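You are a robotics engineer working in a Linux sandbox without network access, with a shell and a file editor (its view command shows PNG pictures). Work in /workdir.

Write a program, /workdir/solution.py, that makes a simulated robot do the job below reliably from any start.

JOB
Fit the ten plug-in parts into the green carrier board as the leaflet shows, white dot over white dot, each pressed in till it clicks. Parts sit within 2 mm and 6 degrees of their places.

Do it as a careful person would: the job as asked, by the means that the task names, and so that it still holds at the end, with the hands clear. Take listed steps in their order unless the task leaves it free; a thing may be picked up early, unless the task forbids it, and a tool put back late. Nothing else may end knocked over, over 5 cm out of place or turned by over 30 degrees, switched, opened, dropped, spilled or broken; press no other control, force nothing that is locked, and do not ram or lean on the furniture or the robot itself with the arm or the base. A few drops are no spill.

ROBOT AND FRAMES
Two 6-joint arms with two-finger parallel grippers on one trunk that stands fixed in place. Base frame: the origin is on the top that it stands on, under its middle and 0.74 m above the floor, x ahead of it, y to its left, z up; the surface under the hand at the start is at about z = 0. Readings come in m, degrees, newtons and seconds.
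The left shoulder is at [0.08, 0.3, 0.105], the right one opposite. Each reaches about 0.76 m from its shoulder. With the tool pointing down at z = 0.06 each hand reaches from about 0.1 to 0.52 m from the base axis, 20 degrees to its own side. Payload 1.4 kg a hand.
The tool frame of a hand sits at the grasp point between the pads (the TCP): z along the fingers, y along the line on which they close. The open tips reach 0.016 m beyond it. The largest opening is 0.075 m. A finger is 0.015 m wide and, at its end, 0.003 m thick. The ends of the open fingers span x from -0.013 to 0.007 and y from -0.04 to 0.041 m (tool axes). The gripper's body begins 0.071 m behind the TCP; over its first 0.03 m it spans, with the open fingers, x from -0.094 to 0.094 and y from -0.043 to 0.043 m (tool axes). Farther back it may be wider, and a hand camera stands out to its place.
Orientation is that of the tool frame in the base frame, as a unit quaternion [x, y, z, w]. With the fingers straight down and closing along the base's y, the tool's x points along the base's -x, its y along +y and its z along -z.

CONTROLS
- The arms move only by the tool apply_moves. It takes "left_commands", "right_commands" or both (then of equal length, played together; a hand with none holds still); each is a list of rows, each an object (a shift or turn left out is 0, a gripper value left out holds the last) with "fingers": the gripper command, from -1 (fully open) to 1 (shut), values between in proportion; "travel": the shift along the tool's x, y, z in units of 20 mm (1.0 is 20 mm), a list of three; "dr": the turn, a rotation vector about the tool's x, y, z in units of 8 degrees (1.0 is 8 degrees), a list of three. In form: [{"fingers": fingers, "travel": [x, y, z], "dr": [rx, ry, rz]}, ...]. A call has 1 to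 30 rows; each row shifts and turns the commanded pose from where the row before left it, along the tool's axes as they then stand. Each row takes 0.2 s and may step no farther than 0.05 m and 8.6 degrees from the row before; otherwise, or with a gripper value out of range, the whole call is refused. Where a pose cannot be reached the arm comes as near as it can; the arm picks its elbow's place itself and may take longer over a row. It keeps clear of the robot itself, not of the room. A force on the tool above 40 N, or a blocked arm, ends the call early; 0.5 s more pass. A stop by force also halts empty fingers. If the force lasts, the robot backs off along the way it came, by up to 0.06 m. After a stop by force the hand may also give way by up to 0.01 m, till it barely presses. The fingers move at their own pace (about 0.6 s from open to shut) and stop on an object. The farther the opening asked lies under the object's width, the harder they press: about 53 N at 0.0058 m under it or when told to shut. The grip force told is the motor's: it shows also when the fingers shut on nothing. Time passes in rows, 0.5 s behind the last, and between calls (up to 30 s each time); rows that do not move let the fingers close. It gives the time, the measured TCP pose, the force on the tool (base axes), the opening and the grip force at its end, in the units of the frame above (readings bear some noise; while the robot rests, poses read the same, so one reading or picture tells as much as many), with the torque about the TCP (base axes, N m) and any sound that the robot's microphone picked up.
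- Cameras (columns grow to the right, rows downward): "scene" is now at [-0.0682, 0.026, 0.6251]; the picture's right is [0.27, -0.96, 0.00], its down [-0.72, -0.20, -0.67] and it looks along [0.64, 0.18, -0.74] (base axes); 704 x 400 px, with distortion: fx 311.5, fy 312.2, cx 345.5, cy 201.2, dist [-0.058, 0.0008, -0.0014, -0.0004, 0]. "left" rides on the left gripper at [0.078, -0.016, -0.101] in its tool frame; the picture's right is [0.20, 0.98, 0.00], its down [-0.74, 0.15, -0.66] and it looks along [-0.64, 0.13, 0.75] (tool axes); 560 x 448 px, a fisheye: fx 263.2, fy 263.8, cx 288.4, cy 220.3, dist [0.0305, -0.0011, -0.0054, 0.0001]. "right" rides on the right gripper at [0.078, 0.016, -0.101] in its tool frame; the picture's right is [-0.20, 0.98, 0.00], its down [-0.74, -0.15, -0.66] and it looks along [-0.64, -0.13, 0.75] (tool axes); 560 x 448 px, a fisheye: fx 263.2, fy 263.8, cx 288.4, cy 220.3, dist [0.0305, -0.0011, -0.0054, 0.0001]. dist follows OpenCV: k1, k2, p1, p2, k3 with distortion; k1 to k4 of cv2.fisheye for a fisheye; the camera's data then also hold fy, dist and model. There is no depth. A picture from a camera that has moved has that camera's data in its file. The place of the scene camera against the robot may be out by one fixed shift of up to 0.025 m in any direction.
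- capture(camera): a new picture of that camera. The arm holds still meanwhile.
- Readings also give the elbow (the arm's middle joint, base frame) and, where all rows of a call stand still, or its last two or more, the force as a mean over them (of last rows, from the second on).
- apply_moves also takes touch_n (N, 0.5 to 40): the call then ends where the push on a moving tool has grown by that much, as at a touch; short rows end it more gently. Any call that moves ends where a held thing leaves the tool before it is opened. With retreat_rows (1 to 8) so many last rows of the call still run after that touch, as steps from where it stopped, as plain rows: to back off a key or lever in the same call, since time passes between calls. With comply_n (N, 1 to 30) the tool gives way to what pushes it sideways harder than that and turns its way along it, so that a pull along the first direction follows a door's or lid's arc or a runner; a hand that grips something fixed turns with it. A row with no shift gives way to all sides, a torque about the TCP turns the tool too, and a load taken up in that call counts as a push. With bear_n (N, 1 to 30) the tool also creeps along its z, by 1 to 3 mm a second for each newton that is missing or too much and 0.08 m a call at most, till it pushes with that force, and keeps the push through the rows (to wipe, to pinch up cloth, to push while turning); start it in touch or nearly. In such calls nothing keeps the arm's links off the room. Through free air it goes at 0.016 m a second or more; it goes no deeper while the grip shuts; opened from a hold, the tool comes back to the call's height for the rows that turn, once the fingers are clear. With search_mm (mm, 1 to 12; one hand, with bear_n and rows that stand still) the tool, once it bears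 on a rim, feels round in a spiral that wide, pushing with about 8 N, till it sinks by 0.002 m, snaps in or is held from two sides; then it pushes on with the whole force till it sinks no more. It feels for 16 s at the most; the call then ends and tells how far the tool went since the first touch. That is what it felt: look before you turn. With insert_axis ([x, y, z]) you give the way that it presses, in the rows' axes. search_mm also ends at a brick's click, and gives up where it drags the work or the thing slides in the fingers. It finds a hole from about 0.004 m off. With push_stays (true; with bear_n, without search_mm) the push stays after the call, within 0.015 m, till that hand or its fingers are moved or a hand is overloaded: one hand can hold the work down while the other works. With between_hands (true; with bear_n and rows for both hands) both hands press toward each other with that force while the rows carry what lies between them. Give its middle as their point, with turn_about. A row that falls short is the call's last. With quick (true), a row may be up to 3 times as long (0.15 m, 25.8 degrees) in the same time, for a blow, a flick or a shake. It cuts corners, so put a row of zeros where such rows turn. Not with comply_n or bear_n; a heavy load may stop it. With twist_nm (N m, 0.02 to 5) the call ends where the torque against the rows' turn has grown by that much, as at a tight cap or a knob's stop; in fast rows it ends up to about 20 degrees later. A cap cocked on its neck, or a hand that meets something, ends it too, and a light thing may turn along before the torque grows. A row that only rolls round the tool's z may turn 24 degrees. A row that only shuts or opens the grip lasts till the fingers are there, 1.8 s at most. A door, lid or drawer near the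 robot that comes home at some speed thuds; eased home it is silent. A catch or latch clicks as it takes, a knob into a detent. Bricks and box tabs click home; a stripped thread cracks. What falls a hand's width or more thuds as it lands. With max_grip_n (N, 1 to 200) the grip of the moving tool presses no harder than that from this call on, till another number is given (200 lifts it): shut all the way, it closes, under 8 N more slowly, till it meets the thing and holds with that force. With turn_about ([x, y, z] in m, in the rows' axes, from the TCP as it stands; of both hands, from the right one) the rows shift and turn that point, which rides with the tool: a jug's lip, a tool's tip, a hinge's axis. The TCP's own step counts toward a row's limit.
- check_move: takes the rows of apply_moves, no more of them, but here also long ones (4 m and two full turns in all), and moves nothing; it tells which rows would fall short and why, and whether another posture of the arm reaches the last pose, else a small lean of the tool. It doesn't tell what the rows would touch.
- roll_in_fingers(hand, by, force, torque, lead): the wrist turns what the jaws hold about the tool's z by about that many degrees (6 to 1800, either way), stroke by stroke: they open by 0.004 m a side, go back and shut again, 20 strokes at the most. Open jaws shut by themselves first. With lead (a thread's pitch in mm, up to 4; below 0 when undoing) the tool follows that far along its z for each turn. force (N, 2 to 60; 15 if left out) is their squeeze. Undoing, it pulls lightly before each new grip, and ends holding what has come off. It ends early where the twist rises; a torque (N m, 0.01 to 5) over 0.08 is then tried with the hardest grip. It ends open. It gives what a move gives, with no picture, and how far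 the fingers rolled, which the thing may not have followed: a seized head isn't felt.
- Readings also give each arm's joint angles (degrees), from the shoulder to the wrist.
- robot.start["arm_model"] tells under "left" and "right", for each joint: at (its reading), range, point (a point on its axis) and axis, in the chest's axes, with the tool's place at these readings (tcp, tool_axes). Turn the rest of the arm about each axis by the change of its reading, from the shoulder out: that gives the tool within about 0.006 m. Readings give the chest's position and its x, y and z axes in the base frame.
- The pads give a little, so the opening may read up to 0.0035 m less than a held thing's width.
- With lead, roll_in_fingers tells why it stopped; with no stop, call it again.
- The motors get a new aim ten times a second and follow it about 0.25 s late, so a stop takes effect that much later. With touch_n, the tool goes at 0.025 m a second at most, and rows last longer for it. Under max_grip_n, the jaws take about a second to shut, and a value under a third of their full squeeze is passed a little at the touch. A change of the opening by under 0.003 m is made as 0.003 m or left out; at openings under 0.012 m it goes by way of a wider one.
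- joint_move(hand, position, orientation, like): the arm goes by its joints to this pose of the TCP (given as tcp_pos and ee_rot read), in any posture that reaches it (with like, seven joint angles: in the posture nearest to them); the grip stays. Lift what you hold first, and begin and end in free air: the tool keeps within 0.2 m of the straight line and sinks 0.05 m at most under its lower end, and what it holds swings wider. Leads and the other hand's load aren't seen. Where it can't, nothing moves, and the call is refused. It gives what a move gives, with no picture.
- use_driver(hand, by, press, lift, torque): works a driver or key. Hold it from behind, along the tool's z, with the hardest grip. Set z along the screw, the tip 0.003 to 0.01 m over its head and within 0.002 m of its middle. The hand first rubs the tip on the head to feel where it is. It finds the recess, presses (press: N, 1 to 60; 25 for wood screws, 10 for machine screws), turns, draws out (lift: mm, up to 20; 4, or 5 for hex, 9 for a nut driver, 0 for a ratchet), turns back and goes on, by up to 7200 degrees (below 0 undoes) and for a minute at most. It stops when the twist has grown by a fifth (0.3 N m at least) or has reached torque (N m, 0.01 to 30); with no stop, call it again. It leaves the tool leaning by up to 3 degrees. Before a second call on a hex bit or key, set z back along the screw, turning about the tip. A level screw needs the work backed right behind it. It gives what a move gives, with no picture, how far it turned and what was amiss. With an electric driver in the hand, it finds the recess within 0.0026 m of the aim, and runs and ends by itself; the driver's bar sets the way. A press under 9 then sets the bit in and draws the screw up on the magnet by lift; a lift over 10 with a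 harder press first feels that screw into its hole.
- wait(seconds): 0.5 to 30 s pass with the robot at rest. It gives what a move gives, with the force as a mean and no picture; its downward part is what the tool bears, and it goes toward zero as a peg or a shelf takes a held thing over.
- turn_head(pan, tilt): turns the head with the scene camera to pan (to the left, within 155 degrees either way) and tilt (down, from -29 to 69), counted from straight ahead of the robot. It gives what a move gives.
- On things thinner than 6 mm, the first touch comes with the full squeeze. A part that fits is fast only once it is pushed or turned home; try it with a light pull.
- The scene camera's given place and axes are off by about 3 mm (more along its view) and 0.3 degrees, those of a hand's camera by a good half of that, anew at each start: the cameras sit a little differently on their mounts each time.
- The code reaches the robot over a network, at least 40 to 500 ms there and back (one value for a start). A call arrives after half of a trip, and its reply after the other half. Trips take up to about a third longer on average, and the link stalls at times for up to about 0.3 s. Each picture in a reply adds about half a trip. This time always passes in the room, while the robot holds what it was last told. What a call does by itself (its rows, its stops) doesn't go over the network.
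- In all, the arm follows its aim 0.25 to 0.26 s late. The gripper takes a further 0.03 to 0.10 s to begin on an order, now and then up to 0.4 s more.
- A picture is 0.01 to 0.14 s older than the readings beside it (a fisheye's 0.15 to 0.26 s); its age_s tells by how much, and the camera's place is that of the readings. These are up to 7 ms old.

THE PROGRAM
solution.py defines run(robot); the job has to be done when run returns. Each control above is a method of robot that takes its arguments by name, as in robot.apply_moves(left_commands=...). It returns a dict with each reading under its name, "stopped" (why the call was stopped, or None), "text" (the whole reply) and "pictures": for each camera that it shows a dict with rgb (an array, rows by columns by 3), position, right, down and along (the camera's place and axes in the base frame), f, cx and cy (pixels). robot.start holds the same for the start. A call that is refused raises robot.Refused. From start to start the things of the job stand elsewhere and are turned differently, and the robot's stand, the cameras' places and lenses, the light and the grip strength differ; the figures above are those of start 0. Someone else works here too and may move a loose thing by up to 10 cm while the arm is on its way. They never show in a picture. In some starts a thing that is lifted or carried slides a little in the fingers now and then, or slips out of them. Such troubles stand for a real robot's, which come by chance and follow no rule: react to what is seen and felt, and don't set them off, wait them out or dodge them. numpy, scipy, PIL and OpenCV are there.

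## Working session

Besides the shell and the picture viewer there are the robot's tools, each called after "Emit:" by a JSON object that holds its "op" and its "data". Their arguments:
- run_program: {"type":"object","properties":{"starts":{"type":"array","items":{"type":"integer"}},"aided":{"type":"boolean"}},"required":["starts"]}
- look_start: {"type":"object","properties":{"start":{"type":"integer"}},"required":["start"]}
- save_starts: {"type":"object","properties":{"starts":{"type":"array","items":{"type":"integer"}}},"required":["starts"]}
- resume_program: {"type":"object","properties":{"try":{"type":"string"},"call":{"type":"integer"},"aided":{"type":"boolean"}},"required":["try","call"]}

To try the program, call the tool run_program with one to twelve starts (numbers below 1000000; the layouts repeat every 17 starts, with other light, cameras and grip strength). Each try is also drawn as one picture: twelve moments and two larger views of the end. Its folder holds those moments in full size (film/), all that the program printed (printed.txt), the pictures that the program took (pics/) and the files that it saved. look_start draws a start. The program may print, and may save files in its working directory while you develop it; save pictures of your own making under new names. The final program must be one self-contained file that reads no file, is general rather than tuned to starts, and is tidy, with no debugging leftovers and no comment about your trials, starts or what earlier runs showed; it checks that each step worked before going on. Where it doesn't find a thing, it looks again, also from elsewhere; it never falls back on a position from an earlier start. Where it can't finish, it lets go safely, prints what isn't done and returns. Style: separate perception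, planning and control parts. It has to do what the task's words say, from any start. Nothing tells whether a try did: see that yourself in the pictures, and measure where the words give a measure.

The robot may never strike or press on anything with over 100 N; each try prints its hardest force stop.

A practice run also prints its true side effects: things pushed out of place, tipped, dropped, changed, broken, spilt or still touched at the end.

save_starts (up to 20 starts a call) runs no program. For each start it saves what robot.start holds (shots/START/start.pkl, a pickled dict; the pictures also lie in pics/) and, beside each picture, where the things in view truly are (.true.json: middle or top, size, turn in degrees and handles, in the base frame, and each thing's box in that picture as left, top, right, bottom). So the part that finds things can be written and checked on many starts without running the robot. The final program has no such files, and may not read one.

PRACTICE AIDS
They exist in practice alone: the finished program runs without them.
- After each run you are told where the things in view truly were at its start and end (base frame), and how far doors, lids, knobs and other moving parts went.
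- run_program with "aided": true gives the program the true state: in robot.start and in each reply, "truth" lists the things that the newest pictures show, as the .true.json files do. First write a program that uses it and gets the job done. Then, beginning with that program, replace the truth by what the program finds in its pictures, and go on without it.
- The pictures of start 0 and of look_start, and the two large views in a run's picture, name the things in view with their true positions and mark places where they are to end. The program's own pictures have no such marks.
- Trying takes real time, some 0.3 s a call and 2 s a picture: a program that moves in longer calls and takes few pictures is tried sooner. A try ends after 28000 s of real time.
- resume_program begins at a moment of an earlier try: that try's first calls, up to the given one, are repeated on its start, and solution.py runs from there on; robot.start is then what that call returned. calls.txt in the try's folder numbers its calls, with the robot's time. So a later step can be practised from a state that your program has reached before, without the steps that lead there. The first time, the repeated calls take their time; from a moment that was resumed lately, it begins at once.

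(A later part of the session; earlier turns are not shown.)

```bash
cd /workdir; cat src/e_room.py src/e_z_plans.py src/f_control.py
```

```text
# =============================================================================
# PLANNING: what stands where, and how far a hand stays from it
# =============================================================================

Block = namedtuple("Block", "pose half")     # an oriented box: its middle's frame and half its size
Clearance = namedtuple("Clearance", "things robot table")
FAR = 0.05                                   # clearances beyond this are all alike
LINK_RADIUS = 0.045


def block(pose, low, high):
    return Block(pose @ shift(*np.add(low, high) / 2), np.subtract(high, low) / 2)


ROBOT_RODS = [((0.06, y, 0), (0.06, y, 0.10), 0.055) for y in (-0.3, 0.3)] + [((-0.03, 0, 0), (-0.03, 0, 0.07), 0.062)]
MAST = ((-0.03, 0, 0.07), (-0.09, 0, 0.6), 0.04)
ROBOT_BLOCKS = [block(shift(0.06, y, 0), (-0.042, -0.107, -0.1), (0.042, 0.107, 0.015)) for y in (-0.3, 0.3)]


class Part:
    """A loose part. It is doubtful while it has been seen only in part and from afar."""

    def __init__(self):
        self.kind = self.pose = self.model = None
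        self.pixel_size, self.doubtful, self.bad_holds, self.setbacks = np.inf, True, set(), 0

    def see(self, kind, pose, pixel_size=np.inf, doubtful=False):
        self.kind, self.pose, self.model = kind, pose, part_model(kind)
        self.pixel_size, self.doubtful = pixel_size, doubtful
        return self

    @property
    def middle(self):
        return carry(self.pose, self.model.middle)


class World:
    """All that is known of the work area."""

    def __init__(self, board, leaflet):
        self.board, self.leaflet = board, leaflet
        self.loose, self.seated = [], set()

    def seat(self, place):
        return self.board @ seat_on_board(place)

    def riders(self):
        """The seated parts, with their poses on the board."""
        return [(part_model(PLACES[place].kind), seat_on_board(place)) for place in self.seated]

    def fixtures(self):
        return [(board_model(), self.board)] + [(model, self.board @ pose) for model, pose in self.riders()]

    def fixed_blocks(self):
        blocks = [block(self.board, solid.low, solid.high) for solid in board_model().solids[:2]]
        blocks += [block(pose, model.low, model.high) for model, pose in self.fixtures()[1:]]
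        return blocks + [block(self.leaflet, (-0.004, -0.215, -0.1), (0.15, 0.215, 0.305))]

    def blocks(self, but=None, free_place=None):
        """Boxes round everything but one part and the socket that it goes to."""
        blocks = [block(part.pose, part.model.low, part.model.high) for part in self.loose
                  if part is not but and not part.doubtful]
        for place in set(range(len(PLACES))) - self.seated - {free_place}:
            outline = part_model(PLACES[place].kind).high[:2] + SOCKET_WALL * MM
            blocks.append(block(self.seat(place), (*-outline, 0), (*outline, SOCKET_HEIGHT * MM)))
        return blocks + self.fixed_blocks()


@lru_cache(64)
def gripper_points(opening):
    """Points on the gripper, in the tool's frame (opening in mm)."""
    points = []
    for z in (16.3, 11, 5, -3, -12, -26, -40, -55):
        back, front, outer = (np.interp(-z, (-16.3, 12, 55), v) for v in ((-6.6, -33, -98), (6.6, 13, 22), (3, 8, 26)))
        for x, side, y in itertools.product(span(back, front, 8 if z > -10 else 22), (-1, 1), (0, outer)):
            points.append((x, side * (opening / 2 + (y if x > -50 else y / 2)), z))
    points += itertools.product(span(-95, 28, 35), span(-47, 47, 35), (-70, -100))
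    return np.array(points) * MM


def hand_points(arm, opening):
    housing = np.array(list(itertools.product((-14, 0, 14), (-14, 14), (-24, 0)))) * MM
    return np.vstack([gripper_points(2 * round(opening / 2 / MM)), carry(arm.mount, housing),
                      span(place_of(arm.mount), (0, 0, -0.13), 0.025)])


def arm_rods(arm, joints):
    shoulder, elbow, wrist, roll, tool = map(place_of, arm.links(joints + arm.joint_errors))
    return [(shoulder, elbow, LINK_RADIUS), (elbow, wrist, 0.06), (wrist, roll, 0.06), (roll, (roll + 2 * tool) / 3, 0.09)]


def distance_to_blocks(points, blocks):
    """Each point's distance to the nearest block; below 0 inside one."""
    flat = points.reshape(-1, 3)
    (x, y, z), nearest = flat.T.copy(), np.full(len(flat), 1.0)
    for pose, half in blocks:
        middle, reach = place_of(pose), np.abs(pose[:3, :3]) @ half + FAR + LINK_RADIUS * (half[Z] > 0.1)
        near = np.flatnonzero((np.abs(x - middle[X]) < reach[X]) & (np.abs(y - middle[Y]) < reach[Y])
                              & (z < middle[Z] + reach[Z]))
        outside = np.abs((flat[near] - middle) @ pose[:3, :3]) - half
        nearest[near] = np.minimum(nearest[near], norm(np.maximum(outside, 0), axis=1) + np.minimum(outside.max(1), 0))
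    return nearest.reshape(points.shape[:-1])


def distance_to_rod(points, a, b, radius):
    offset, length = points - a, np.subtract(b, a)
    along = np.clip((offset * length).sum(-1) / (length ** 2).sum(-1), 0, 1)
    return norm(offset - along[..., None] * length, axis=-1) - radius


class Room:
    """What one arm has to keep clear of."""

    def __init__(self, arm, blocks, other_arm):
        self.arm, self.blocks, self.rods = arm, blocks, [*ROBOT_RODS, MAST, *other_arm]

    def clearance(self, joints, opening, load=np.zeros((0, 3))):
        """How far the arm stays from things, the robot's body and the table, at each of some joint angles."""
        shoulder, elbow, wrist, roll, tool = self.arm.links(joints + self.arm.joint_errors)
        hand = carry(tool @ self.arm.tool_error, np.vstack([load, hand_points(self.arm, opening)]))
        motors = np.concatenate([place_of(wrist)[:, None], carry(roll, [(0, 0, 0), (0, 0, 0.045)])], 1)
        points = np.concatenate([hand, motors], 1)
        radii = np.r_[np.zeros(hand.shape[1]), [LINK_RADIUS] * motors.shape[1]]
        rods = self.rods + [(place_of(shoulder)[:, None], place_of(elbow)[:, None], 0.04)]
        body = [distance_to_rod(points[:, ::-2], *rod) - radii[::-2] for rod in rods]
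        body += [distance_to_blocks(hand, ROBOT_BLOCKS)]
        return Clearance(np.minimum((distance_to_blocks(points, self.blocks) - radii).min(1), FAR),
                         np.minimum(np.concatenate(body, 1).min(1), FAR), hand[..., Z].min(1))
# =============================================================================
# PLANNING: holds, regrasps and routes
# =============================================================================

Hold = namedtuple("Hold", "tool width plugs cost")   # the tool's pose in the part's frame; fit to plug it in?
Step = namedtuple("Step", "hand number hold grasp target final")

APPROACH = 0.032                  # the straight way down to a part, a socket or the table
FINGER_ROOM = 0.008               # by how much the jaws open beyond a part's width, at the least
PITCH_RANGE = rad([-35.5, 48.5])  # beyond it the gripper would come too near the table
TURNING_PITCH = rad(38.5)
HALF_TIP = 0.0066


def holds_along(closing, approach, tip, width, plugs, cost):
    """A hold with the camera on either side."""
    return [Hold(frame(np.array([np.cross(y, approach), y, approach]).T, tip - TIP * approach), width * MM, plugs, cost)
            for y in (closing, -closing)]


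@lru_cache(None)
def holds_of(kind):
    """The ways to take a part: from above as it stands, and from its sides, to move it or to turn it over."""
    model, axes, holds = part_model(kind), np.eye(3), []
    for angle, width, height, plugs in TOP_GRIPS[kind]:
        closing = spin(Z, rad(angle))[:3, X]
        for lean in rad([0, -18, 18]):
            tip = UP * (height * MM + HALF_TIP * abs(np.sin(lean)))
            approach = np.sin(lean) * np.cross(closing, UP) - np.cos(lean) * UP
            holds += holds_along(closing, approach, tip, width, plugs and not lean, 2 * abs(lean) + 0.3 * (not plugs))
    for axis, width, middle in SIDE_GRIPS[kind]:
        faces = [sign * axes[other] for other in range(3) if other != axis for sign in (1, -1)]
        for up, lean in itertools.product(faces, [0, -rad(18), rad(18), -TURNING_PITCH, TURNING_PITCH]):
            if up[Z] > 0 and abs(lean) < TURNING_PITCH:
                continue
            approach = np.sin(lean) * np.cross(axes[axis], up) - np.cos(lean) * up
            tip = np.multiply(middle, MM) + 0.004 * approach
            for face in (face for face in faces if -face @ approach > 0.5):
                floor = min(face @ model.low, face @ model.high) + HALF_TIP * norm(np.cross(face, approach))
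                tip += face * max(0, floor + 0.002 - face @ tip)
            holds += holds_along(axes[axis], approach, tip, width, False, 3.5 * lean ** 2)
    return holds


def eased(tool):
    """Tool poses with their pitch brought into its range, about the fingertips."""
    pitch = pitch_of(tool)
    return tool @ spin(Y, pitch - np.clip(pitch, *PITCH_RANGE), (0, 0, TIP)) @ shift(0, 0, -TIP)


def shortfall(value, wanted):
    return np.maximum(1 - value / wanted, 0)


def canted(tool, width, side):
    """A tool pose that leans sideways as far as a part of this width allows."""
    angle = np.arcsin(min(0.005 / width, 0.22))
    lowest = carry(tool, (0, 0, TIP))[Z] - HALF_TIP * abs(tool[Z, X])
    rise = (width / 2 + FINGER_ROOM) * np.sin(angle) - (lowest - 0.001) * (lowest < 0.006)
    return raised(tool @ spin(X, side * angle, (0, 0, TIP)) @ shift(0, 0, -TIP), rise)


def usable(tools):
    """Which tool poses close about level and come from above."""
    return (np.abs(tools[:, Z, Y]) < 0.25) & (np.abs(pitch_of(tools) - PITCH_RANGE.mean()) < rad(55))


def hold_costs(room, hold, tools, spare=0.0):
    """How awkward each of some tool poses is; infinite where it can't be had with room to spare."""
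    costs, able = np.full(len(tools), np.inf), np.flatnonzero(usable(tools))
    tools = eased(tools[able])
    joints = room.arm.joints_for(tools)
    margin = np.minimum(limit_margin(joints), limit_margin(room.arm.joints_for(raised(tools, APPROACH))) + rad(2))
    reached = margin > rad(2.5) + 12 * spare
    if reached.any():
        free = room.clearance(joints[reached], hold.width + FINGER_ROOM)
        reach = norm(place_of(tools[reached])[:, :2] - room.arm.foot[:2], axis=1)
        cost = (hold.cost + shortfall(margin[reached], rad(15)) + 3 * shortfall(free.things, 0.02) ** 2
                + 3 * shortfall(free.robot, 0.04) ** 2 + 10 * np.maximum(np.abs(reach - 0.3) - 0.1, 0))
        clear = (np.minimum(free.things, free.robot) > 0.002 + spare) & (free.table > -0.001)
        costs[able[reached]] = np.where(clear, cost, np.inf)
    return costs


class Journey:
    """The best way for a part into its socket: at once, or set down and taken anew on the way."""

    REGRASP_COST = 2.5

    def __init__(self, world, part, place, rooms):
        self.world, self.part, self.rooms = world, part, rooms
        self.options = [(name, number, hold) for name in rooms for number, hold in enumerate(holds_of(part.kind))]
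        self.seats = world.seat(place) @ spin(Z, np.linspace(0, 2 * np.pi, SYMMETRY[part.kind], endpoint=False))
        self.plugging = self._costs(self.seats)
        self.plugging[[not hold.plugs for _, _, hold in self.options]] = np.inf

    def _costs(self, poses, spare=0.0):
        return np.array([hold_costs(self.rooms[name], hold, poses @ hold.tool, spare) for name, _, hold in self.options])

    def _spots(self):
        """Free places on the table between the arms' feet."""
        grid = itertools.product(np.arange(0.12, 0.45, 0.04), np.arange(-0.32, 0.33, 0.04), [0.004])
        spots = np.array([(*self.part.middle[:2], 0.004)] + list(grid))
        free = distance_to_blocks(spots, self.world.blocks(self.part) + ROBOT_BLOCKS)
        spots = spots[free > norm(self.part.model.high[:2]) + 0.018]
        return spots[spread_out(spots, 24)]

    @cached_property
    def _detours(self):
        """For each option: the cost of going on by way of the table, and where to set the part down."""
        kind, spots = self.part.kind, self._spots()
        faces = [face for face in resting_faces(kind) if face[Z, Z] > 0.9 or self.part.pose[Z, Z] < -0.5
                 or face[Z, :3] @ self.part.pose[Z, :3] > 0.8]
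        rests = np.array([spin(Z, yaw, (*spot[:2], 0)) @ face
                          for face in faces for spot in spots for yaw in rad(np.arange(0, 360, 30))])
        costs = self._costs(rests, spare=0.008) + 0.5 * norm(place_of(rests) - self.part.middle, axis=1)
        to_go = self.plugging.min(1)
        for _ in range(4):
            onward = costs + (costs + to_go[:, None]).min(0) + self.REGRASP_COST
            to_go = np.minimum(to_go, onward.min(1))
        return onward.min(1), rests[onward.argmin(1)]

    def _taking(self, name, number, hold):
        """The cost and the tool's pose for taking the part where it is."""
        tool = self.part.pose @ hold.tool
        if (name, number) in self.part.bad_holds or not usable(tool[None])[0]:
            return np.inf, tool
        tools = np.array([eased(tool)] + [canted(eased(tool), hold.width, side) for side in (-1, 1)])
        costs = hold_costs(self.rooms[name], hold, tools) + (0, 3, 3)
        return costs.min(), tools[costs.argmin()]

    def next_step(self, favour=None):
        """The hold to take now and where it leads, or None. A favoured step is kept if it is nearly as good."""
        taking, grasps = zip(*(self._taking(*option) for option in self.options))
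        taking = np.array(taking) - [0.3 * (favour is not None and favour[:2] == option[:2]) for option in self.options]
        direct = self.plugging.min(1)
        if (taking + direct).min() < self.REGRASP_COST + 1:
            detour, rests = np.full(len(direct), np.inf), None
        else:
            detour, rests = self._detours
        total = taking + np.minimum(direct, detour)
        best = total.argmin()
        self.cost = total[best]  # DEBUG
        if not np.isfinite(total[best]):
            return None
        final = direct[best] <= detour[best]
        return Step(*self.options[best], grasps[best], self.seats[self.plugging[best].argmin()] if final else rests[best], final)


def spread_out(points, count):
    """The indices of some points that lie far apart, beginning with the first."""
    chosen, distance = [], np.full(len(points), np.inf)
    for _ in range(min(count, len(points))):
        chosen.append(distance.argmax())
        distance = np.minimum(distance, norm(points - points[chosen[-1]], axis=1))
    return chosen


def lifted(arm, joints, height):
    """Joint angles with the tool at least so high; it leans outward where the wrist can't keep it as it is."""
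    tool = arm.true_pose(joints)
    rise = max(height - tool[Z, 3], 0)
    higher = arm.joints_for(raised(tool, rise))
    if limit_margin(higher) < rad(-5):
        higher = joints - (0, rise / max(norm(place_of(tool)[:2] - arm.foot[:2]), 0.15), 0, 0, 0, 0)
    return within_limits(higher, min(rad(2), max(limit_margin(joints), 0)))


def route(room, start, goal, opening, load=np.zeros((0, 3)), margin=0.016):
    """Joint angles that lead low and clear from one posture to another, or None."""
    arm, best, best_slack = room.arm, None, 0.004 - margin
    base = max(arm.true_pose(np.array([start, goal]))[:, Z, 3])
    for rise, reach in itertools.product((0, 0.015, 0.035, 0.06), (None, 0.34, 0.26, 0.19)):
        height = min(base, 0.12) + rise
        ends = [lifted(arm, q, height) for q in (start, goal)]
        ways = [arm.posture(q[0], reach, height, q[5]) for q in (start, goal)] if reach else []
        stops = [start, ends[0], *ways, ends[1], goal]
        path = np.vstack([start] + [span(a, b, rad(4))[1:] for a, b in zip(stops, stops[1:]) if norm(a - b) > 1e-3])
        free = room.clearance(path, opening, load)
        free = np.minimum(np.minimum(free.things, free.robot), free.table - 0.005)
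        way = np.r_[0, np.cumsum(norm(np.diff(place_of(arm.true_pose(path)), axis=0), axis=1))]
        wanted = np.minimum(np.minimum(free[0] + 0.25 * way, free[-1] + 0.25 * (way[-1] - way)) - 0.002, margin)
        slack = (free - wanted).min()
        if slack >= 0:
            return path[1:]
        if slack > best_slack and free[1:-1].min(initial=FAR) > 0.003:
            best, best_slack = path[1:], slack
    return best


def viewpoints(room, target, distance, margin):
    """Joint angles at which a hand's camera has a point well in view from about some distance, the best first."""
    arm = room.arm
    ways = itertools.product(rad(np.arange(0, 360, 30)), rad([-35, -18, 0, 22]), rad([8, 22]), (1, 1.25, 1.6, 2.1))
    tools, costs = [], []
    for yaw, pitch, ahead, factor in ways:
        tool = tool_at(target, yaw, pitch)
        tools.append(tool @ shift(*(factor * distance * np.array([np.sin(ahead), 0, -np.cos(ahead)]) - place_of(arm.mount))))
        costs.append(factor + 0.5 * abs(pitch))
    joints, costs = arm.joints_for(np.array(tools)), np.array(costs)
    joints, costs = (values[limit_margin(joints) > rad(4)] for values in (joints, costs))
    if not len(joints):
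        return joints, costs
    free = room.clearance(joints, FULL_OPENING)
    order = [i for i in costs.argsort() if min(free.things[i], free.robot[i], free.table[i] - 0.025) > margin]
    return joints[order], costs[order]
# =============================================================================
# CONTROL: moving one arm
# =============================================================================

JOINT_LAG = rad([0.3, 0.9, 0.5, 0.8, 0.55, 0.5])   # how far friction keeps a moving joint behind its aim
JOINT_SAG = rad([0.1, 0.1, 0.25, 0, 0, 0])
ROW_SHIFT, ROW_TURN = 0.02, rad(8)                 # the units of a row
LONGEST_CALL = 30


class Setback(Exception):
    """A step hasn't worked out. The job goes on from what is seen afterwards."""


def row_between(a, b):
    twist = twist_between(a, b)
    return {"travel": (twist[:3] / ROW_SHIFT).tolist(), "dr": (twist[3:] / ROW_TURN).tolist()}


def steps_between(a, b, pace):
    distance, angle = gap_between(a, b)
    count = max(1, int(np.ceil(max(distance / pace, angle / rad(7.5)))))
    return [blend(a, b, i / count) for i in range(1, count + 1)]


class Hand:
    """Moves one arm. It keeps track of the commanded pose, since rows are steps from there."""

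    def __init__(self, robot, name):
        self.robot, self.name, self.arm = robot, name, Arm(name)
        self.take(robot.start)
        self.aim, self.aim_known = self.arm.read_pose(self.joints), False
        self.clicks, self.calibrated, self.parked = 0, False, False

    def take(self, reply):
        """Takes in a reply's readings; the TCP's place refines the rounded joint angles."""
        self.reply, self.opening = reply, reply[f"{self.name}_width"]
        q = np.delete(rad(reply[f"{self.name}_joint angles"]), 2)
        place = place_of(self.arm.read_pose(q))
        slopes = (place_of(self.arm.read_pose(q + 1e-5 * np.eye(6))) - place).T / 1e-5
        self.joints = q + slopes.T @ np.linalg.solve(slopes @ slopes.T + 0.02 * np.eye(3), reply[f"{self.name}_tcp_pos"] - place)

    @property
    def pose(self):
        return self.arm.true_pose(self.joints)

    def view(self):
        data = self.robot.capture(camera=self.name)["pictures"][self.name]
        view = hand_view(data, self.arm, self.joints, self.opening)
        keep(self, view)  # DEBUG
        return view

    def call(self, rows, **options):
        """Plays rows; it is a setback if they don't all run."""
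        self.take(self.robot.apply_moves(**{f"{self.name}_commands": rows}, **options))
        text = self.reply["text"]
        self.parked, self.clicks = False, self.clicks + bool(re.search(r"heard:.*(snap|click)", text))
        trouble = self.reply["stopped"] or ("out of reach" in text and "a pose is out of reach")
        if trouble or "bear_n" in options:
            self.aim, self.aim_known = self.arm.read_pose(self.joints), False
        said(self, rows, options)  # DEBUG
        if trouble and "search_mm" not in options:
            raise Setback(trouble)

    def sync(self):
        """Sets the commanded pose afresh. Only for free air."""
        if not self.aim_known:
            self.aim = self.arm.read_pose(within_limits(self.joints - JOINT_SAG, rad(0.5)))
            self.take(self.robot.joint_move(hand=self.name, position=place_of(self.aim).tolist(),
                                            orientation=Rotation.from_matrix(self.aim[:3, :3]).as_quat().tolist()))
            self.aim_known = True

    def _aims(self, path):
        """Commanded poses for a path of joint angles, each joint leading by what friction will take off."""
        aims, last = [self.aim], self.joints
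        for q in path:
            moving = np.abs(q - last) > rad(0.12)
            lead = np.where(moving, np.sign(q - last), 0) * JOINT_LAG
            aims += steps_between(aims[-1], self.arm.read_pose(within_limits(q + lead - JOINT_SAG, rad(0.1))), 0.035)
            last = np.where(moving, q, last)
        return aims + aims[-1:]

    def follow(self, path, opening=None):
        aims = self._aims(path)
        for first in range(0, len(aims) - 1, LONGEST_CALL):
            part = aims[first:first + LONGEST_CALL + 1]
            rows = [row_between(a, b) for a, b in zip(part, part[1:])]
            if opening is not None:
                rows[0]["fingers"] = 1 - 2 * opening / FULL_OPENING
            self.aim = part[-1]
            self.call(rows)
        went(self, path)  # DEBUG

    def _line_to(self, goal):
        path = self.arm.joints_for(np.array(steps_between(self.pose, goal, 0.012)))
        if np.isnan(path).any():
            raise Setback("a pose is out of reach")
        return path

    def glide(self, goal, opening=None):
        """Takes the tool straight to a true pose."""
        self.follow(self._line_to(goal), opening)

    def can_glide(self, goal):
        """Asks the robot whether it would get there."""
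        aims = self._aims(self._line_to(goal))
        rows = [row_between(a, b) for a, b in zip(aims, aims[1:])]
        return "fall short" not in self.robot.check_move(**{f"{self.name}_commands": rows})["text"]

    def settle(self, goal, tolerance, tries=4):
        """Glides to a pose, and again while friction keeps the tool off it. Tells how far off it is."""
        for _ in range(tries):
            self.glide(goal)
            distance, angle = gap_between(goal, self.pose)
            if distance < tolerance and angle < 12 * tolerance:
                break
        return distance

    def rise(self, height):
        """Takes the tool up, leaning it outward if need be."""
        top = self.pose[Z, 3]
        self.follow([lifted(self.arm, self.joints, z) for z in span(top, top + height, 0.012)[1:]])

    def set_opening(self, opening):
        self.call([{"fingers": 1 - 2 * min(opening / FULL_OPENING, 1)}])

    def bear(self, force, rows, **options):
        """Pushes straight down with a force. Tells whether a click was heard."""
        clicks = self.clicks
        self.call([{}] * rows, bear_n=force, insert_axis=(-self.pose[Z, :3]).tolist(), **options)
        return self.clicks > clicks

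    def ease_off(self):
        self.bear(1, 3)
```

```bash
cd /workdir; cat src/g_job.py; cat dev/debug.py; cat dev/lib.py
```

```text
# =============================================================================
# CONTROL: looking round
# =============================================================================

PARK = rad(-80), 0.22, 0.15       # swing, reach and height of an idle hand
HEAD_TILT = 56
CLOSE_LOOK = 0.9 * MM             # the size of a pixel from which a part can be placed exactly


class Workplace:
    """Keeps the world's model up with what the cameras show, and takes the hands through that world."""

    def __init__(self, robot):
        self.robot, self.hands = robot, {name: Hand(robot, name) for name in SIDES}
        self.scene_shift, self.world, self.calibration = np.zeros(3), None, None

    # ---- moving about

    def other(self, hand):
        return next(other for other in self.hands.values() if other is not hand)

    def room(self, hand, but=None, free_place=None):
        """What a hand must keep clear of while the other one is parked."""
        other = self.other(hand).arm
        return Room(hand.arm, self.world.blocks(but, free_place), arm_rods(other, other.posture(*PARK)))

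    def travel(self, hand, joints, opening=None, carried=None, held=None):
        hand.sync()
        load = carry(held, carried.model.outline) if carried else np.zeros((0, 3))
        path = route(self.room(hand, carried), hand.joints, joints, max(hand.opening, opening or 0), load)
        if path is None:
            raise Setback("there is no clear way")
        hand.follow(path, opening)

    def park(self, hand):
        if not hand.parked:
            self.travel(hand, hand.arm.posture(*PARK))
            hand.parked = True

    def use(self, name):
        """A hand that is ready to work, with the other one out of its way."""
        hand = self.hands[name]
        self.park(self.other(hand))
        if not hand.calibrated:
            self.calibrate(hand)
        return hand

    # ---- getting to know the place

    def scene_view(self, data, joints):
        picture = Picture(data)
        view = View(picture, shift(*self.scene_shift) @ picture.given, picture.valid)
        arms = [rod for hand, q in zip(self.hands.values(), joints) for rod in arm_rods(hand.arm, q)]
        return View(picture, view.camera, ~outline_mask(view, rods=arms))

    def scene_shot(self, pan):
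        self.robot.turn_head(pan=pan, tilt=HEAD_TILT)
        return self.robot.capture(camera="scene")["pictures"]["scene"], [hand.joints for hand in self.hands.values()]

    def set_up(self):
        """Draws the hands back, finds the board and the leaflet, calibrates an arm and looks for the parts."""
        shots = [(self.robot.start["pictures"]["scene"], [hand.joints for hand in self.hands.values()])]
        for hand in self.hands.values():
            hand.sync()
            back = hand.arm.posture(hand.joints[0], *PARK[1:], hand.joints[5])
            hand.follow([*span(hand.joints, back, rad(5))[1:], *span(back, hand.arm.posture(*PARK), rad(6))[1:]])
            hand.parked = True
        board, leaflet = NO_FIT, None
        for pan in (0, 35, -35):
            shots.insert(0, self.scene_shot(pan))
            views = [self.scene_view(*shot) for shot in shots]
            board, leaflet = max(board, find_board(views[0]), key=agreement_of), find_leaflet(views)
            if board.pose is not None and leaflet is not None:
                break
        else:
            raise Setback("the board or the leaflet isn't to be seen")
        seen_at = place_of(board.pose)
        self.world = World(spin(Z, heading(board.pose), (*seen_at[:2], BOARD_HEIGHT)), leaflet)
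        self.calibration = Calibration([hand.arm for hand in self.hands.values()], self.world.board)
        self.use(min(self.hands, key=lambda name: norm(self.hands[name].arm.foot - seen_at)))
        self.scene_shift = place_of(self.world.board) - seen_at
        views = [self.scene_view(*shot) for shot in shots]
        corrected = find_leaflet(views)
        self.world.leaflet = leaflet if corrected is None else corrected
        note("set up", self.world.board, self.scene_shift, self.world.leaflet)  # DEBUG
        for view in reversed(views):
            self.observe(view)

    def calibrate(self, hand):
        """Looks at the board from several sides, to learn the arm's errors and the camera's place on the hand."""
        arm, mounts = hand.arm, []
        joints, costs = viewpoints(self.room(hand), place_of(self.world.board), 0.21, 0.04)
        joints = joints[costs < costs.min(initial=np.inf) + 0.7]
        chosen = list(joints[spread_out(joints * (2, 2, 2, 1.5, 1.5, 1), 6)])
        while chosen:
            try:
                self.travel(hand, chosen.pop(int(norm(chosen - hand.joints, axis=1).argmin())), 0.05)
            except Setback:
                continue
            view = hand.view()
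            doubt = 0.045 if len(self.calibration.sightings[arm]) < 2 else 0.015
            board = fit_board(view, self.world.board, doubt, riders=self.world.riders())
            if board.pose is not None:
                note("calibrate", board.agreement, twist_between(self.world.board, board.pose))  # DEBUG
                self.calibration.add(arm, hand.joints, inv(view.camera) @ board.pose)
                self.world.board = self.calibration.board
                mounts.append(fit_fingers(view, [(board_model(), board.pose)]))
                note("   mount", mounts[-1].agreement, place_of(mounts[-1].pose))  # DEBUG
        if len(mounts) < 2:
            raise Setback(f"the {hand.name} hand's camera doesn't see the board")
        mounts = [place_of(mount.pose) for mount in mounts if mount.agreement > 0.75]
        if mounts:
            arm.mount = frame(arm.mount[:3, :3], np.median(mounts, 0))
        self.calibration.solve()
        self.world.board, hand.calibrated = self.calibration.board, True
        note("calibrated", hand.name, deg(arm.joint_errors), place_of(arm.mount))  # DEBUG

    # ---- keeping track of the loose parts

    def observe(self, view, focus=None):
        """Brings the list of loose parts up to date with a view. The part in focus is placed exactly, or dropped from it."""
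        world = self.world
        hidden = outline_mask(view, world.fixed_blocks() + ROBOT_BLOCKS, ROBOT_RODS)
        for model, pose in view.props:
            hidden |= Drawing(view.picture, [(model, inv(view.camera) @ pose)], (0, 0, *view.picture.size), 1).cover(0) > 0
        hidden, seen = grow(hidden, 2), []
        for blob in find_blobs(view, hidden):
            near = [part for part in world.loose if part not in seen and norm((part.middle - blob.middle)[:2]) < 0.025]
            part = min(near, key=lambda part: norm(part.middle - blob.middle), default=Part())
            sharper = blob.whole and (part.doubtful or blob.pixel_size < 0.5 * part.pixel_size)
            if part is focus or part.kind is None or (sharper and (focus is None or part.doubtful)):
                if not self.identify(blob, part, exactly=part is focus):
                    continue
            seen.append(part)
        world.loose = seen + [part for part in world.loose if part not in seen and part is not focus
                              and not view.shows_bare(part.middle, hidden)]
        listed(self, view)  # DEBUG

    def identify(self, blob, part, exactly):
        """Tells whether a patch is one of the parts that are still wanted, and if so notes it."""
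        kinds = {PLACES[place].kind for place in range(len(PLACES)) if place not in self.world.seated}
        tries = [(kinds, False)] + [(kinds, True)] * bool(blob.pixel_size < CLOSE_LOOK and (exactly or blob.whole))
        best = Sighting(None, None, 0.0)
        for some, tumbled in [([part.kind], False)] * exactly + tries:
            sightings = blob.recognise(some, tumbled)
            best = max(best, blob.pinpoint(sightings, self.world.fixtures()) if exactly else sightings[0], key=lambda s: s.score)
            if best.score > 0.75:
                break
        identified(self, blob, best, exactly)  # DEBUG
        if best.score > (0.55 if exactly or not blob.whole else 0.25):
            part.see(best.kind, best.pose, blob.pixel_size, doubtful=not (exactly or blob.whole))
            return True
        return False

    def inspect(self, point, distance, focus=None):
        """Looks at a point with whichever hand sees it best. Tells whether one could."""
        options = [(costs[0], name, joints[0]) for name, hand in self.hands.items()
                   for joints, costs in [viewpoints(self.room(hand), point, distance, 0.012)] if len(costs)]
        if not options:
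            return False
        _, name, joints = min(options, key=lambda option: option[0] + norm(self.hands[option[1]].arm.foot - point))
        hand = self.use(name)
        self.travel(hand, joints, FULL_OPENING)
        self.observe(hand.view(), focus)
        return True

    def find(self, kind, near):
        """A loose part of a kind. If none is known, it is sought from the head and then with the hands."""
        def known(doubtful):
            parts = [part for part in self.world.loose if part.kind == kind and part.doubtful <= doubtful]
            return min(parts, key=lambda part: (part.doubtful, part.setbacks, norm(part.middle - near)), default=None)

        if not known(False):
            for hand in self.hands.values():
                self.park(hand)
            self.observe(self.scene_view(*self.scene_shot(0)))
        spots = [np.array([x, y, 0.01]) for x in (0.12, 0.28, 0.44) for y in np.arange(-0.45, 0.65, 0.18)]
        for spot in sorted(spots, key=lambda spot: norm(spot - near)):
            if known(True):
                break
            with suppress(Setback):
                self.inspect(spot, 0.24)
        return known(True)


# =============================================================================
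# CONTROL: the job
# =============================================================================

ORDER = [0, 1, 2, 3, 4, 5, 6, 9, 7, 8]    # the leaflet leaves the order of the last three free
MOST_GRASPS = 12                          # for one place
RIM = 0.0062                              # a plug that rests on its socket stands this much too high
PRESS_N = 28


class Job(Workplace):
    def run(self):
        with suppress(Setback):
            self.set_up()
            for place in ORDER:
                self.fill(place)
        for hand in self.hands.values():
            with suppress(Setback):
                self.park(hand)
        missing = [place for place in ORDER if self.world is None or place not in self.world.seated]
        print("Not fitted: " + ", ".join(PLACES[place].kind for place in missing) if missing else "All ten parts are fitted.")

    def fill(self, place):
        """Gets a part into one place of the board, by as many grasps as it takes."""
        near = place_of(self.world.seat(place))
        for _ in range(MOST_GRASPS):
            part = self.find(PLACES[place].kind, near)
            if part is None:
                return
            near = part.middle
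            note("=====", place, part.kind, part.middle)  # DEBUG
            try:
                step = self.hover_over(part, place)
                self.handle(self.hands[step.hand], part, place, step)
            except Setback as setback:
                note("SETBACK", setback)  # DEBUG
                part.setbacks += 1
            if place in self.world.seated:
                return

    def hover_over(self, part, place):
        """Brings a hand over a part, looks at it closely and gives the step to take with it."""
        step, looked, kind = None, False, part.kind
        for _ in range(6):
            if part not in self.world.loose or part.kind != kind:
                raise Setback("the part isn't where it was seen")
            rooms = {name: self.room(hand, part, place) for name, hand in self.hands.items()}
            step = Journey(self.world, part, place, rooms).next_step(step)
            planned(self, part, step)  # DEBUG
            if step is None:
                if looked or not self.inspect(part.middle, 0.19, part):
                    part.doubtful = True
                    break
            else:
                hand, hover = self.use(step.hand), raised(step.grasp, APPROACH)
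                distance, angle = gap_between(hand.pose, hover)
                if looked and distance < 0.015 and angle < rad(20):
                    return step
                self.travel(hand, within_limits(hand.arm.joints_for(hover), rad(0.5)), min(step.hold.width + 0.022, FULL_OPENING))
                self.observe(hand.view(), part)
            looked = True
        raise Setback("there is no way to take the part")

    def handle(self, hand, part, place, step):
        """Picks a part up and plugs it in or sets it down. Whatever happens, the hand ends empty and clear."""
        try:
            held = self.pick_up(hand, part, place, step)
            if step.final:
                self.plug_in(hand, part, held, place, step.target)
            else:
                self.set_down(hand, part, held, step.target)
        except Setback:
            hand.set_opening(hand.opening + FINGER_ROOM)
            hand.rise(APPROACH)
            raise

    def pick_up(self, hand, part, place, step):
        """Takes a part from the table, and gives its pose in the tool's frame."""
        hold, room = step.hold, self.room(hand, part, place)
        joints = hand.arm.joints_for(step.grasp)[None]
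        openings = np.minimum(hold.width + FINGER_ROOM + np.array([0.008, 0.004, 0]), FULL_OPENING)
        opening = max(openings, key=lambda width: min(room.clearance(joints, width).things[0], 0.004))
        hand.glide(raised(step.grasp, APPROACH - 0.003), opening)
        if not hand.can_glide(step.grasp):
            part.bad_holds.add((step.hand, step.number))
            raise Setback("the arm can't get down to the part")
        if hand.settle(step.grasp, 0.0015, 3) > 0.004:
            raise Setback("the fingers don't get down to the part")
        hand.set_opening(0)
        if not hold.width - 0.004 < hand.opening < hold.width + 0.002:
            raise Setback("the fingers haven't closed on the part as planned")
        off = twist_between(np.eye(4), inv(hand.pose) @ part.pose @ hold.tool)
        held = nudge(np.eye(4), off * (1, 0, 1, 0, 1, 0)) @ inv(hold.tool)
        grasped(self, hand, part, step, off)  # DEBUG
        hand.rise(APPROACH)
        return self.check_held(hand, part, held, hand.view())

    def check_held(self, hand, part, held, view):
        fit = fit_held(view, part.model, hand.pose, held, self.world.fixtures())
        in_hand(self, hand, part, held, fit)  # DEBUG
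        if fit.pose is None:
            raise Setback("the part isn't seen between the fingers")
        part.see(part.kind, hand.pose @ fit.pose)
        return fit.pose

    def bring(self, hand, part, held, target):
        joints = hand.arm.joints_for(raised(eased(target @ inv(held)), APPROACH))
        if limit_margin(joints) < rad(-3):
            raise Setback("the part can't be brought there as it is held")
        self.travel(hand, within_limits(joints, rad(0.5)), carried=part, held=held)

    def set_down(self, hand, part, held, target):
        self.bring(hand, part, held, target)
        held = self.check_held(hand, part, held, hand.view())
        tool = eased(target @ inv(held))
        lowest = carry(tool @ held, part.model.outline)[:, Z].min()
        hand.glide(raised(tool, 0.006 - lowest))
        hand.glide(raised(tool, -0.002 - lowest))
        hand.set_opening(hand.opening + 0.014)
        part.see(part.kind, target)
        part.bad_holds.clear()
        hand.rise(APPROACH + 0.005)

    def look_at_socket(self, hand, part, held, seat):
        """The seat and the held part as the hand's camera shows them."""
        view = hand.view()
        carried = [(part.model, hand.pose @ held)]
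        board = fit_board(view, self.world.board, 0, carried, self.world.riders())
        if board.pose is None:
            board = fit_board(view, self.world.board, 0.015, carried, self.world.riders())
        if board.pose is None:
            raise Setback("the board isn't seen")
        fixtures = [(model, board.pose @ inv(self.world.board) @ pose) for model, pose in self.world.fixtures()]
        fit = fit_held(view, part.model, hand.pose, held, fixtures)
        seat = board.pose @ inv(self.world.board) @ seat
        at_socket(self, hand, part, held, fit, board, seat)  # DEBUG
        if fit.pose is None:
            raise Setback("the part isn't seen between the fingers")
        return seat, fit.pose

    def plug_in(self, hand, part, held, place, seat):
        self.bring(hand, part, held, seat)
        clicks = hand.clicks
        for attempt in range(4):
            hand.glide(raised(seat @ inv(held), RIM + 0.008))
            seen_seat, seen_held = self.look_at_socket(hand, part, held, seat)
            hand.settle(raised(seen_seat @ inv(seen_held), RIM + 0.003), 0.0007)
            hand.bear(5, 8)
            seen_seat, seen_held = self.look_at_socket(hand, part, held, seat)
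            off = twist_between(seen_seat, hand.pose @ seen_held)
            if off[Z] > RIM - 0.002 and np.abs(off[:2]).max() > 0.0007:
                hand.bear(PRESS_N, 10, search_mm=3)
            if hand.clicks == clicks:
                hand.bear(PRESS_N, 12)
            self.look_at_socket(hand, part, held, seat)  # DEBUG
            hand.ease_off()
            if hand.clicks > clicks:
                break
            hand.rise(0.025)
            hand.sync()
        else:
            raise Setback("the part doesn't go in")
        hand.set_opening(hand.opening + FINGER_ROOM + 0.002)
        self.world.loose.remove(part)
        self.world.seated.add(place)
        hand.rise(APPROACH + 0.01)
        hand.view()  # DEBUG


def run(robot):
    Job(robot).run()

# ---------------- development only
import os, pickle, time as _time, traceback
np.set_printoptions(precision=3, suppress=True, linewidth=200)
_SC = np.r_[[1000] * 3, [57.296] * 3]
_NAMES = {'motor driver module':'driver','regulator module':'regulator','processor module':'processor','motion sensor module':'sensor','radio module':'radio','power relay':'relay','fuse cartridge':'fuse','round buzzer':'buzzer'}
class _D: n = 0; t = 0; log = []; truth = []; t0 = _time.time(); moves = []; wait = 0
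class _Proxy:
    def __init__(s, r): s.r = r; s.start = r.start; s.Refused = r.Refused
    def __getattr__(s, name):
        def f(**kw):
            t = _time.time()
            try: out = getattr(s.r, name)(**kw)
            finally: _D.n += 1; _D.wait += _time.time() - t
            _D.t = out.get('time', _D.t); _D.last = out
            if out.get('truth'): _D.truth = out['truth']
            return out
        return f
def _f(x):
    if isinstance(x, np.ndarray):
        if x.shape == (4, 4): return f"{(x[:3,3]*1000).round(1)} y{deg(heading(x)):.1f}"
        if x.shape == (6,) and np.abs(x).max() < 0.2: return str((x * _SC).round(1))
        if x.shape == (3,): return str((x * 1000).round(1))
        return str(x.round(2))
    if isinstance(x, (float, np.floating)): return f"{x:.2f}"
    return str(x)
def note(*a): print(f"[{_D.n} {_D.t:.0f}s]", *map(_f, a), flush=True)
def keep(hand, view):
    d = {k: v for k, v in _D.last['pictures'][hand.name].items() if k != 'rgb'}
    _D.log.append(dict(n=_D.n, h=hand.name, data=d, camera=view.camera, tool=hand.pose, joints=hand.joints.copy(), opening=hand.opening, mount=hand.arm.mount.copy(), truth=_D.truth, seated=set(_D.job.world.seated), wboard=_D.job.world.board, tag='view'))
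def said(hand, rows, options):
    r = hand.reply
    extra = [l for l in r['text'].split('\n') if not l.startswith(('left_', 'right_', 'time', 'chest', 'head', 'left joints', 'right joints', 'truth', 'stops so far'))]
    if options or r['stopped'] or any(extra): note('   call', hand.name, len(rows), {k: v for k, v in options.items() if k != 'insert_axis'}, place_of(hand.pose), 'F', r[hand.name + '_wrist_force'], 'w', r[hand.name + '_width'] * 1000, ' | '.join(extra)[:400])
def went(hand, path): _D.moves.append(dict(n=_D.n, h=hand.name, path=np.array(path), end=hand.joints.copy(), aim=hand.arm.read_joints(hand.aim), known=hand.aim_known))
def _true(kind, at):
    c = [t for t in _D.truth if _NAMES.get(t['name']) == kind]
    return min(c, key=lambda t: norm(np.subtract(t['centre'], at)), default=None)
def _vs(kind, pose):
    m = carry(pose, part_model(kind).middle); t = _true(kind, m)
    if t is None: return ''
    per = 360 / SYMMETRY[kind] if t['tilt'] < 45 else 360
    yaw = deg(heading(pose)) if pose[2, 2] > 0.7 else deg(np.arctan2(pose[0, 2], -pose[1, 2]))
    return f"| vs truth {((m - t['centre']) * 1000).round(0)} yaw {(yaw - t['yaw'] + per / 2) % per - per / 2:.0f} tilt {deg(np.arccos(np.clip(pose[2,2],-1,1))):.0f}/{t['tilt']}"
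def listed(job, view):
    if not view.picture.fisheye: note('scene', [(p.kind[:4] + '?' * p.doubtful, (p.middle[:2] * 1000).round().tolist()) for p in job.world.loose])
def identified(job, blob, best, exactly):
    if best.kind is None: return note('   blob unexplained', blob.middle)
    if exactly or blob.view.picture.fisheye:
        note('   seen' + ' exactly' * exactly, best.kind, best.score, best.pose, 'whole' * bool(blob.whole), [(s.kind[:3], round(float(s.score), 3), round(deg(heading(s.pose)))) for s in blob.results] if exactly else '', _vs(best.kind, best.pose))
    if exactly: _D.log[-1].update(tag='look', kind=best.kind, pose=best.pose, score=best.score)
def planned(job, part, step):
    if step is None: return note('   no plan')
    note('   plan', step.hand, step.number, 'w', step.hold.width * 1000, 'pitch', round(deg(pitch_of(step.grasp))), 'cant', round(deg(step.grasp[2, 1])), 'final' if step.final else _f(step.target) + f' up {step.target[2,:3].round()}')
def grasped(job, hand, part, step, off): note('   grasped w', hand.opening * 1000, 'off', off)
def in_hand(job, hand, part, held, fit):
    if fit.pose is None: return note('   in hand: none')
    note('   in hand', fit.agreement, twist_between(np.eye(4), fit.pose @ inv(held)), _vs(part.kind, hand.pose @ fit.pose))
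    _D.log[-1].update(tag='held', kind=part.kind, pose=hand.pose @ fit.pose, score=fit.agreement)
def at_socket(job, hand, part, held, fit, board, seat):
    if fit.pose is None: return note('   socket: no part')
    note('   socket b', board.agreement, twist_between(job.world.board, board.pose)[:3], 'p', fit.agreement, twist_between(np.eye(4), fit.pose @ inv(held)), 'OFF', twist_between(seat, hand.pose @ fit.pose))
    _D.log[-1].update(tag='socket', kind=part.kind, pose=hand.pose @ fit.pose, score=fit.agreement, board=board.pose, seat=seat)
def run(robot):
    _D.truth = robot.start.get('truth', [])
    _D.job = Job(_Proxy(robot))
    try: _D.job.run()
    finally:
        pickle.dump(dict(log=_D.log, moves=_D.moves), open('log.pkl', 'wb'))
        print('real', round(_time.time() - _D.t0), 'waiting', round(_D.wait), 'cpu', round(_time.process_time()), 'calls', _D.n, 'sim', _D.t)
import os; os.environ.setdefault("OPENBLAS_NUM_THREADS","1")
import sys, glob, pickle, time, json
sys.path.insert(0,'/workdir/dev')
for _f in sorted(glob.glob('/workdir/src/*.py')): exec(compile(open(_f).read(),_f,'exec'))
from base import sheet,label,zoom
np.set_printoptions(precision=3, suppress=True, linewidth=170)
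def pics(run): return [x for x in pickle.load(open(f'/workdir/runs/{run}/log.pkl','rb')) if x[0]=='pic']
def u8(x,k=1): 
    x=np.clip(x*255,0,255).astype(np.uint8)
    return cv2.resize(x,None,fx=k,fy=k,interpolation=cv2.INTER_CUBIC) if k!=1 else x
SC=np.r_[[1000]*3,[57.296]*3]
NAMES={'motor driver module':'driver','regulator module':'regulator','processor module':'processor','motion sensor module':'sensor','radio module':'radio','power relay':'relay','fuse cartridge':'fuse','round buzzer':'buzzer'}

def load(run):
    run=glob.glob(f'/workdir/runs/{run}*')[0]
    L=pickle.load(open(run+'/log.pkl','rb'))
    for h in SIDES:
        fs=sorted((f for f in glob.glob(f'{run}/pics/*_{h}.png') if not os.path.basename(f).startswith('000')),key=lambda f:int(os.path.basename(f).split('_')[0]))
        es=[e for e in L['log'] if e['h']==h]
        for e,f in zip(es[::-1],fs[::-1]) if len(fs)==len(es) else zip(es,fs): e['file']=f
    return L
def entry(L,n): return next(e for e in L['log'] if e['n']==n)
def view_of(e):
    d=dict(e['data']); 
    d['rgb']=cv2.imread(e['file'])[...,::-1]
    arm=Arm(e['h']); arm.mount=e['mount']
    pic=Picture(d); op=round(max(e['opening'],0)/MM,1)
    bulk = Drawing(pic, [(gripper_bulk(round(op)), inv(arm.mount))], (0, 0, *pic.size), 1)
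    return View(pic,e['camera'],pic.valid & ~grow(bulk.cover(0) > 0, 3),[(finger_model(op),e['tool'])])
def overlay(view,items,centre,half=60,k=4,only=None):
    c=view.pixels(centre).round().astype(int); c=np.clip(c,half,np.array(view.picture.size)-half)
    w=(c[0]-half,c[1]-half,c[0]+half,c[1]+half)
    img=u8(view.picture.rgb[w[1]:w[3],w[0]:w[2]],k).copy(); raw=img.copy()
    d=Drawing(view.picture,[(m,inv(view.camera)@p) for m,p in items],w,k)
    f=d.face; own=d.owner[f]
    for i,col in enumerate([(0,255,0),(255,255,0),(255,0,255),(0,255,255)][:only or 4]):
        g=np.where(own==i,f,0); e=np.zeros(f.shape,bool); e[1:]|=g[1:]!=g[:-1]; e[:,1:]|=g[:,1:]!=g[:,:-1]
        img[e]=(0.4*img[e]+0.6*np.array(col)).astype(np.uint8)
    return raw,img
def save(name,rows):
    W=max(sum(i.shape[1] for i in r) for r in rows)
    out=np.vstack([np.pad(np.hstack(r),((0,0),(0,W-sum(i.shape[1] for i in r)),(0,0))) for r in rows])
    cv2.imwrite(f'/workdir/tmp/{name}.png',out[...,::-1])
def lab(img,t): cv2.putText(img,str(t),(4,16),0,0.55,(255,255,255),1,cv2.LINE_AA); return img
```

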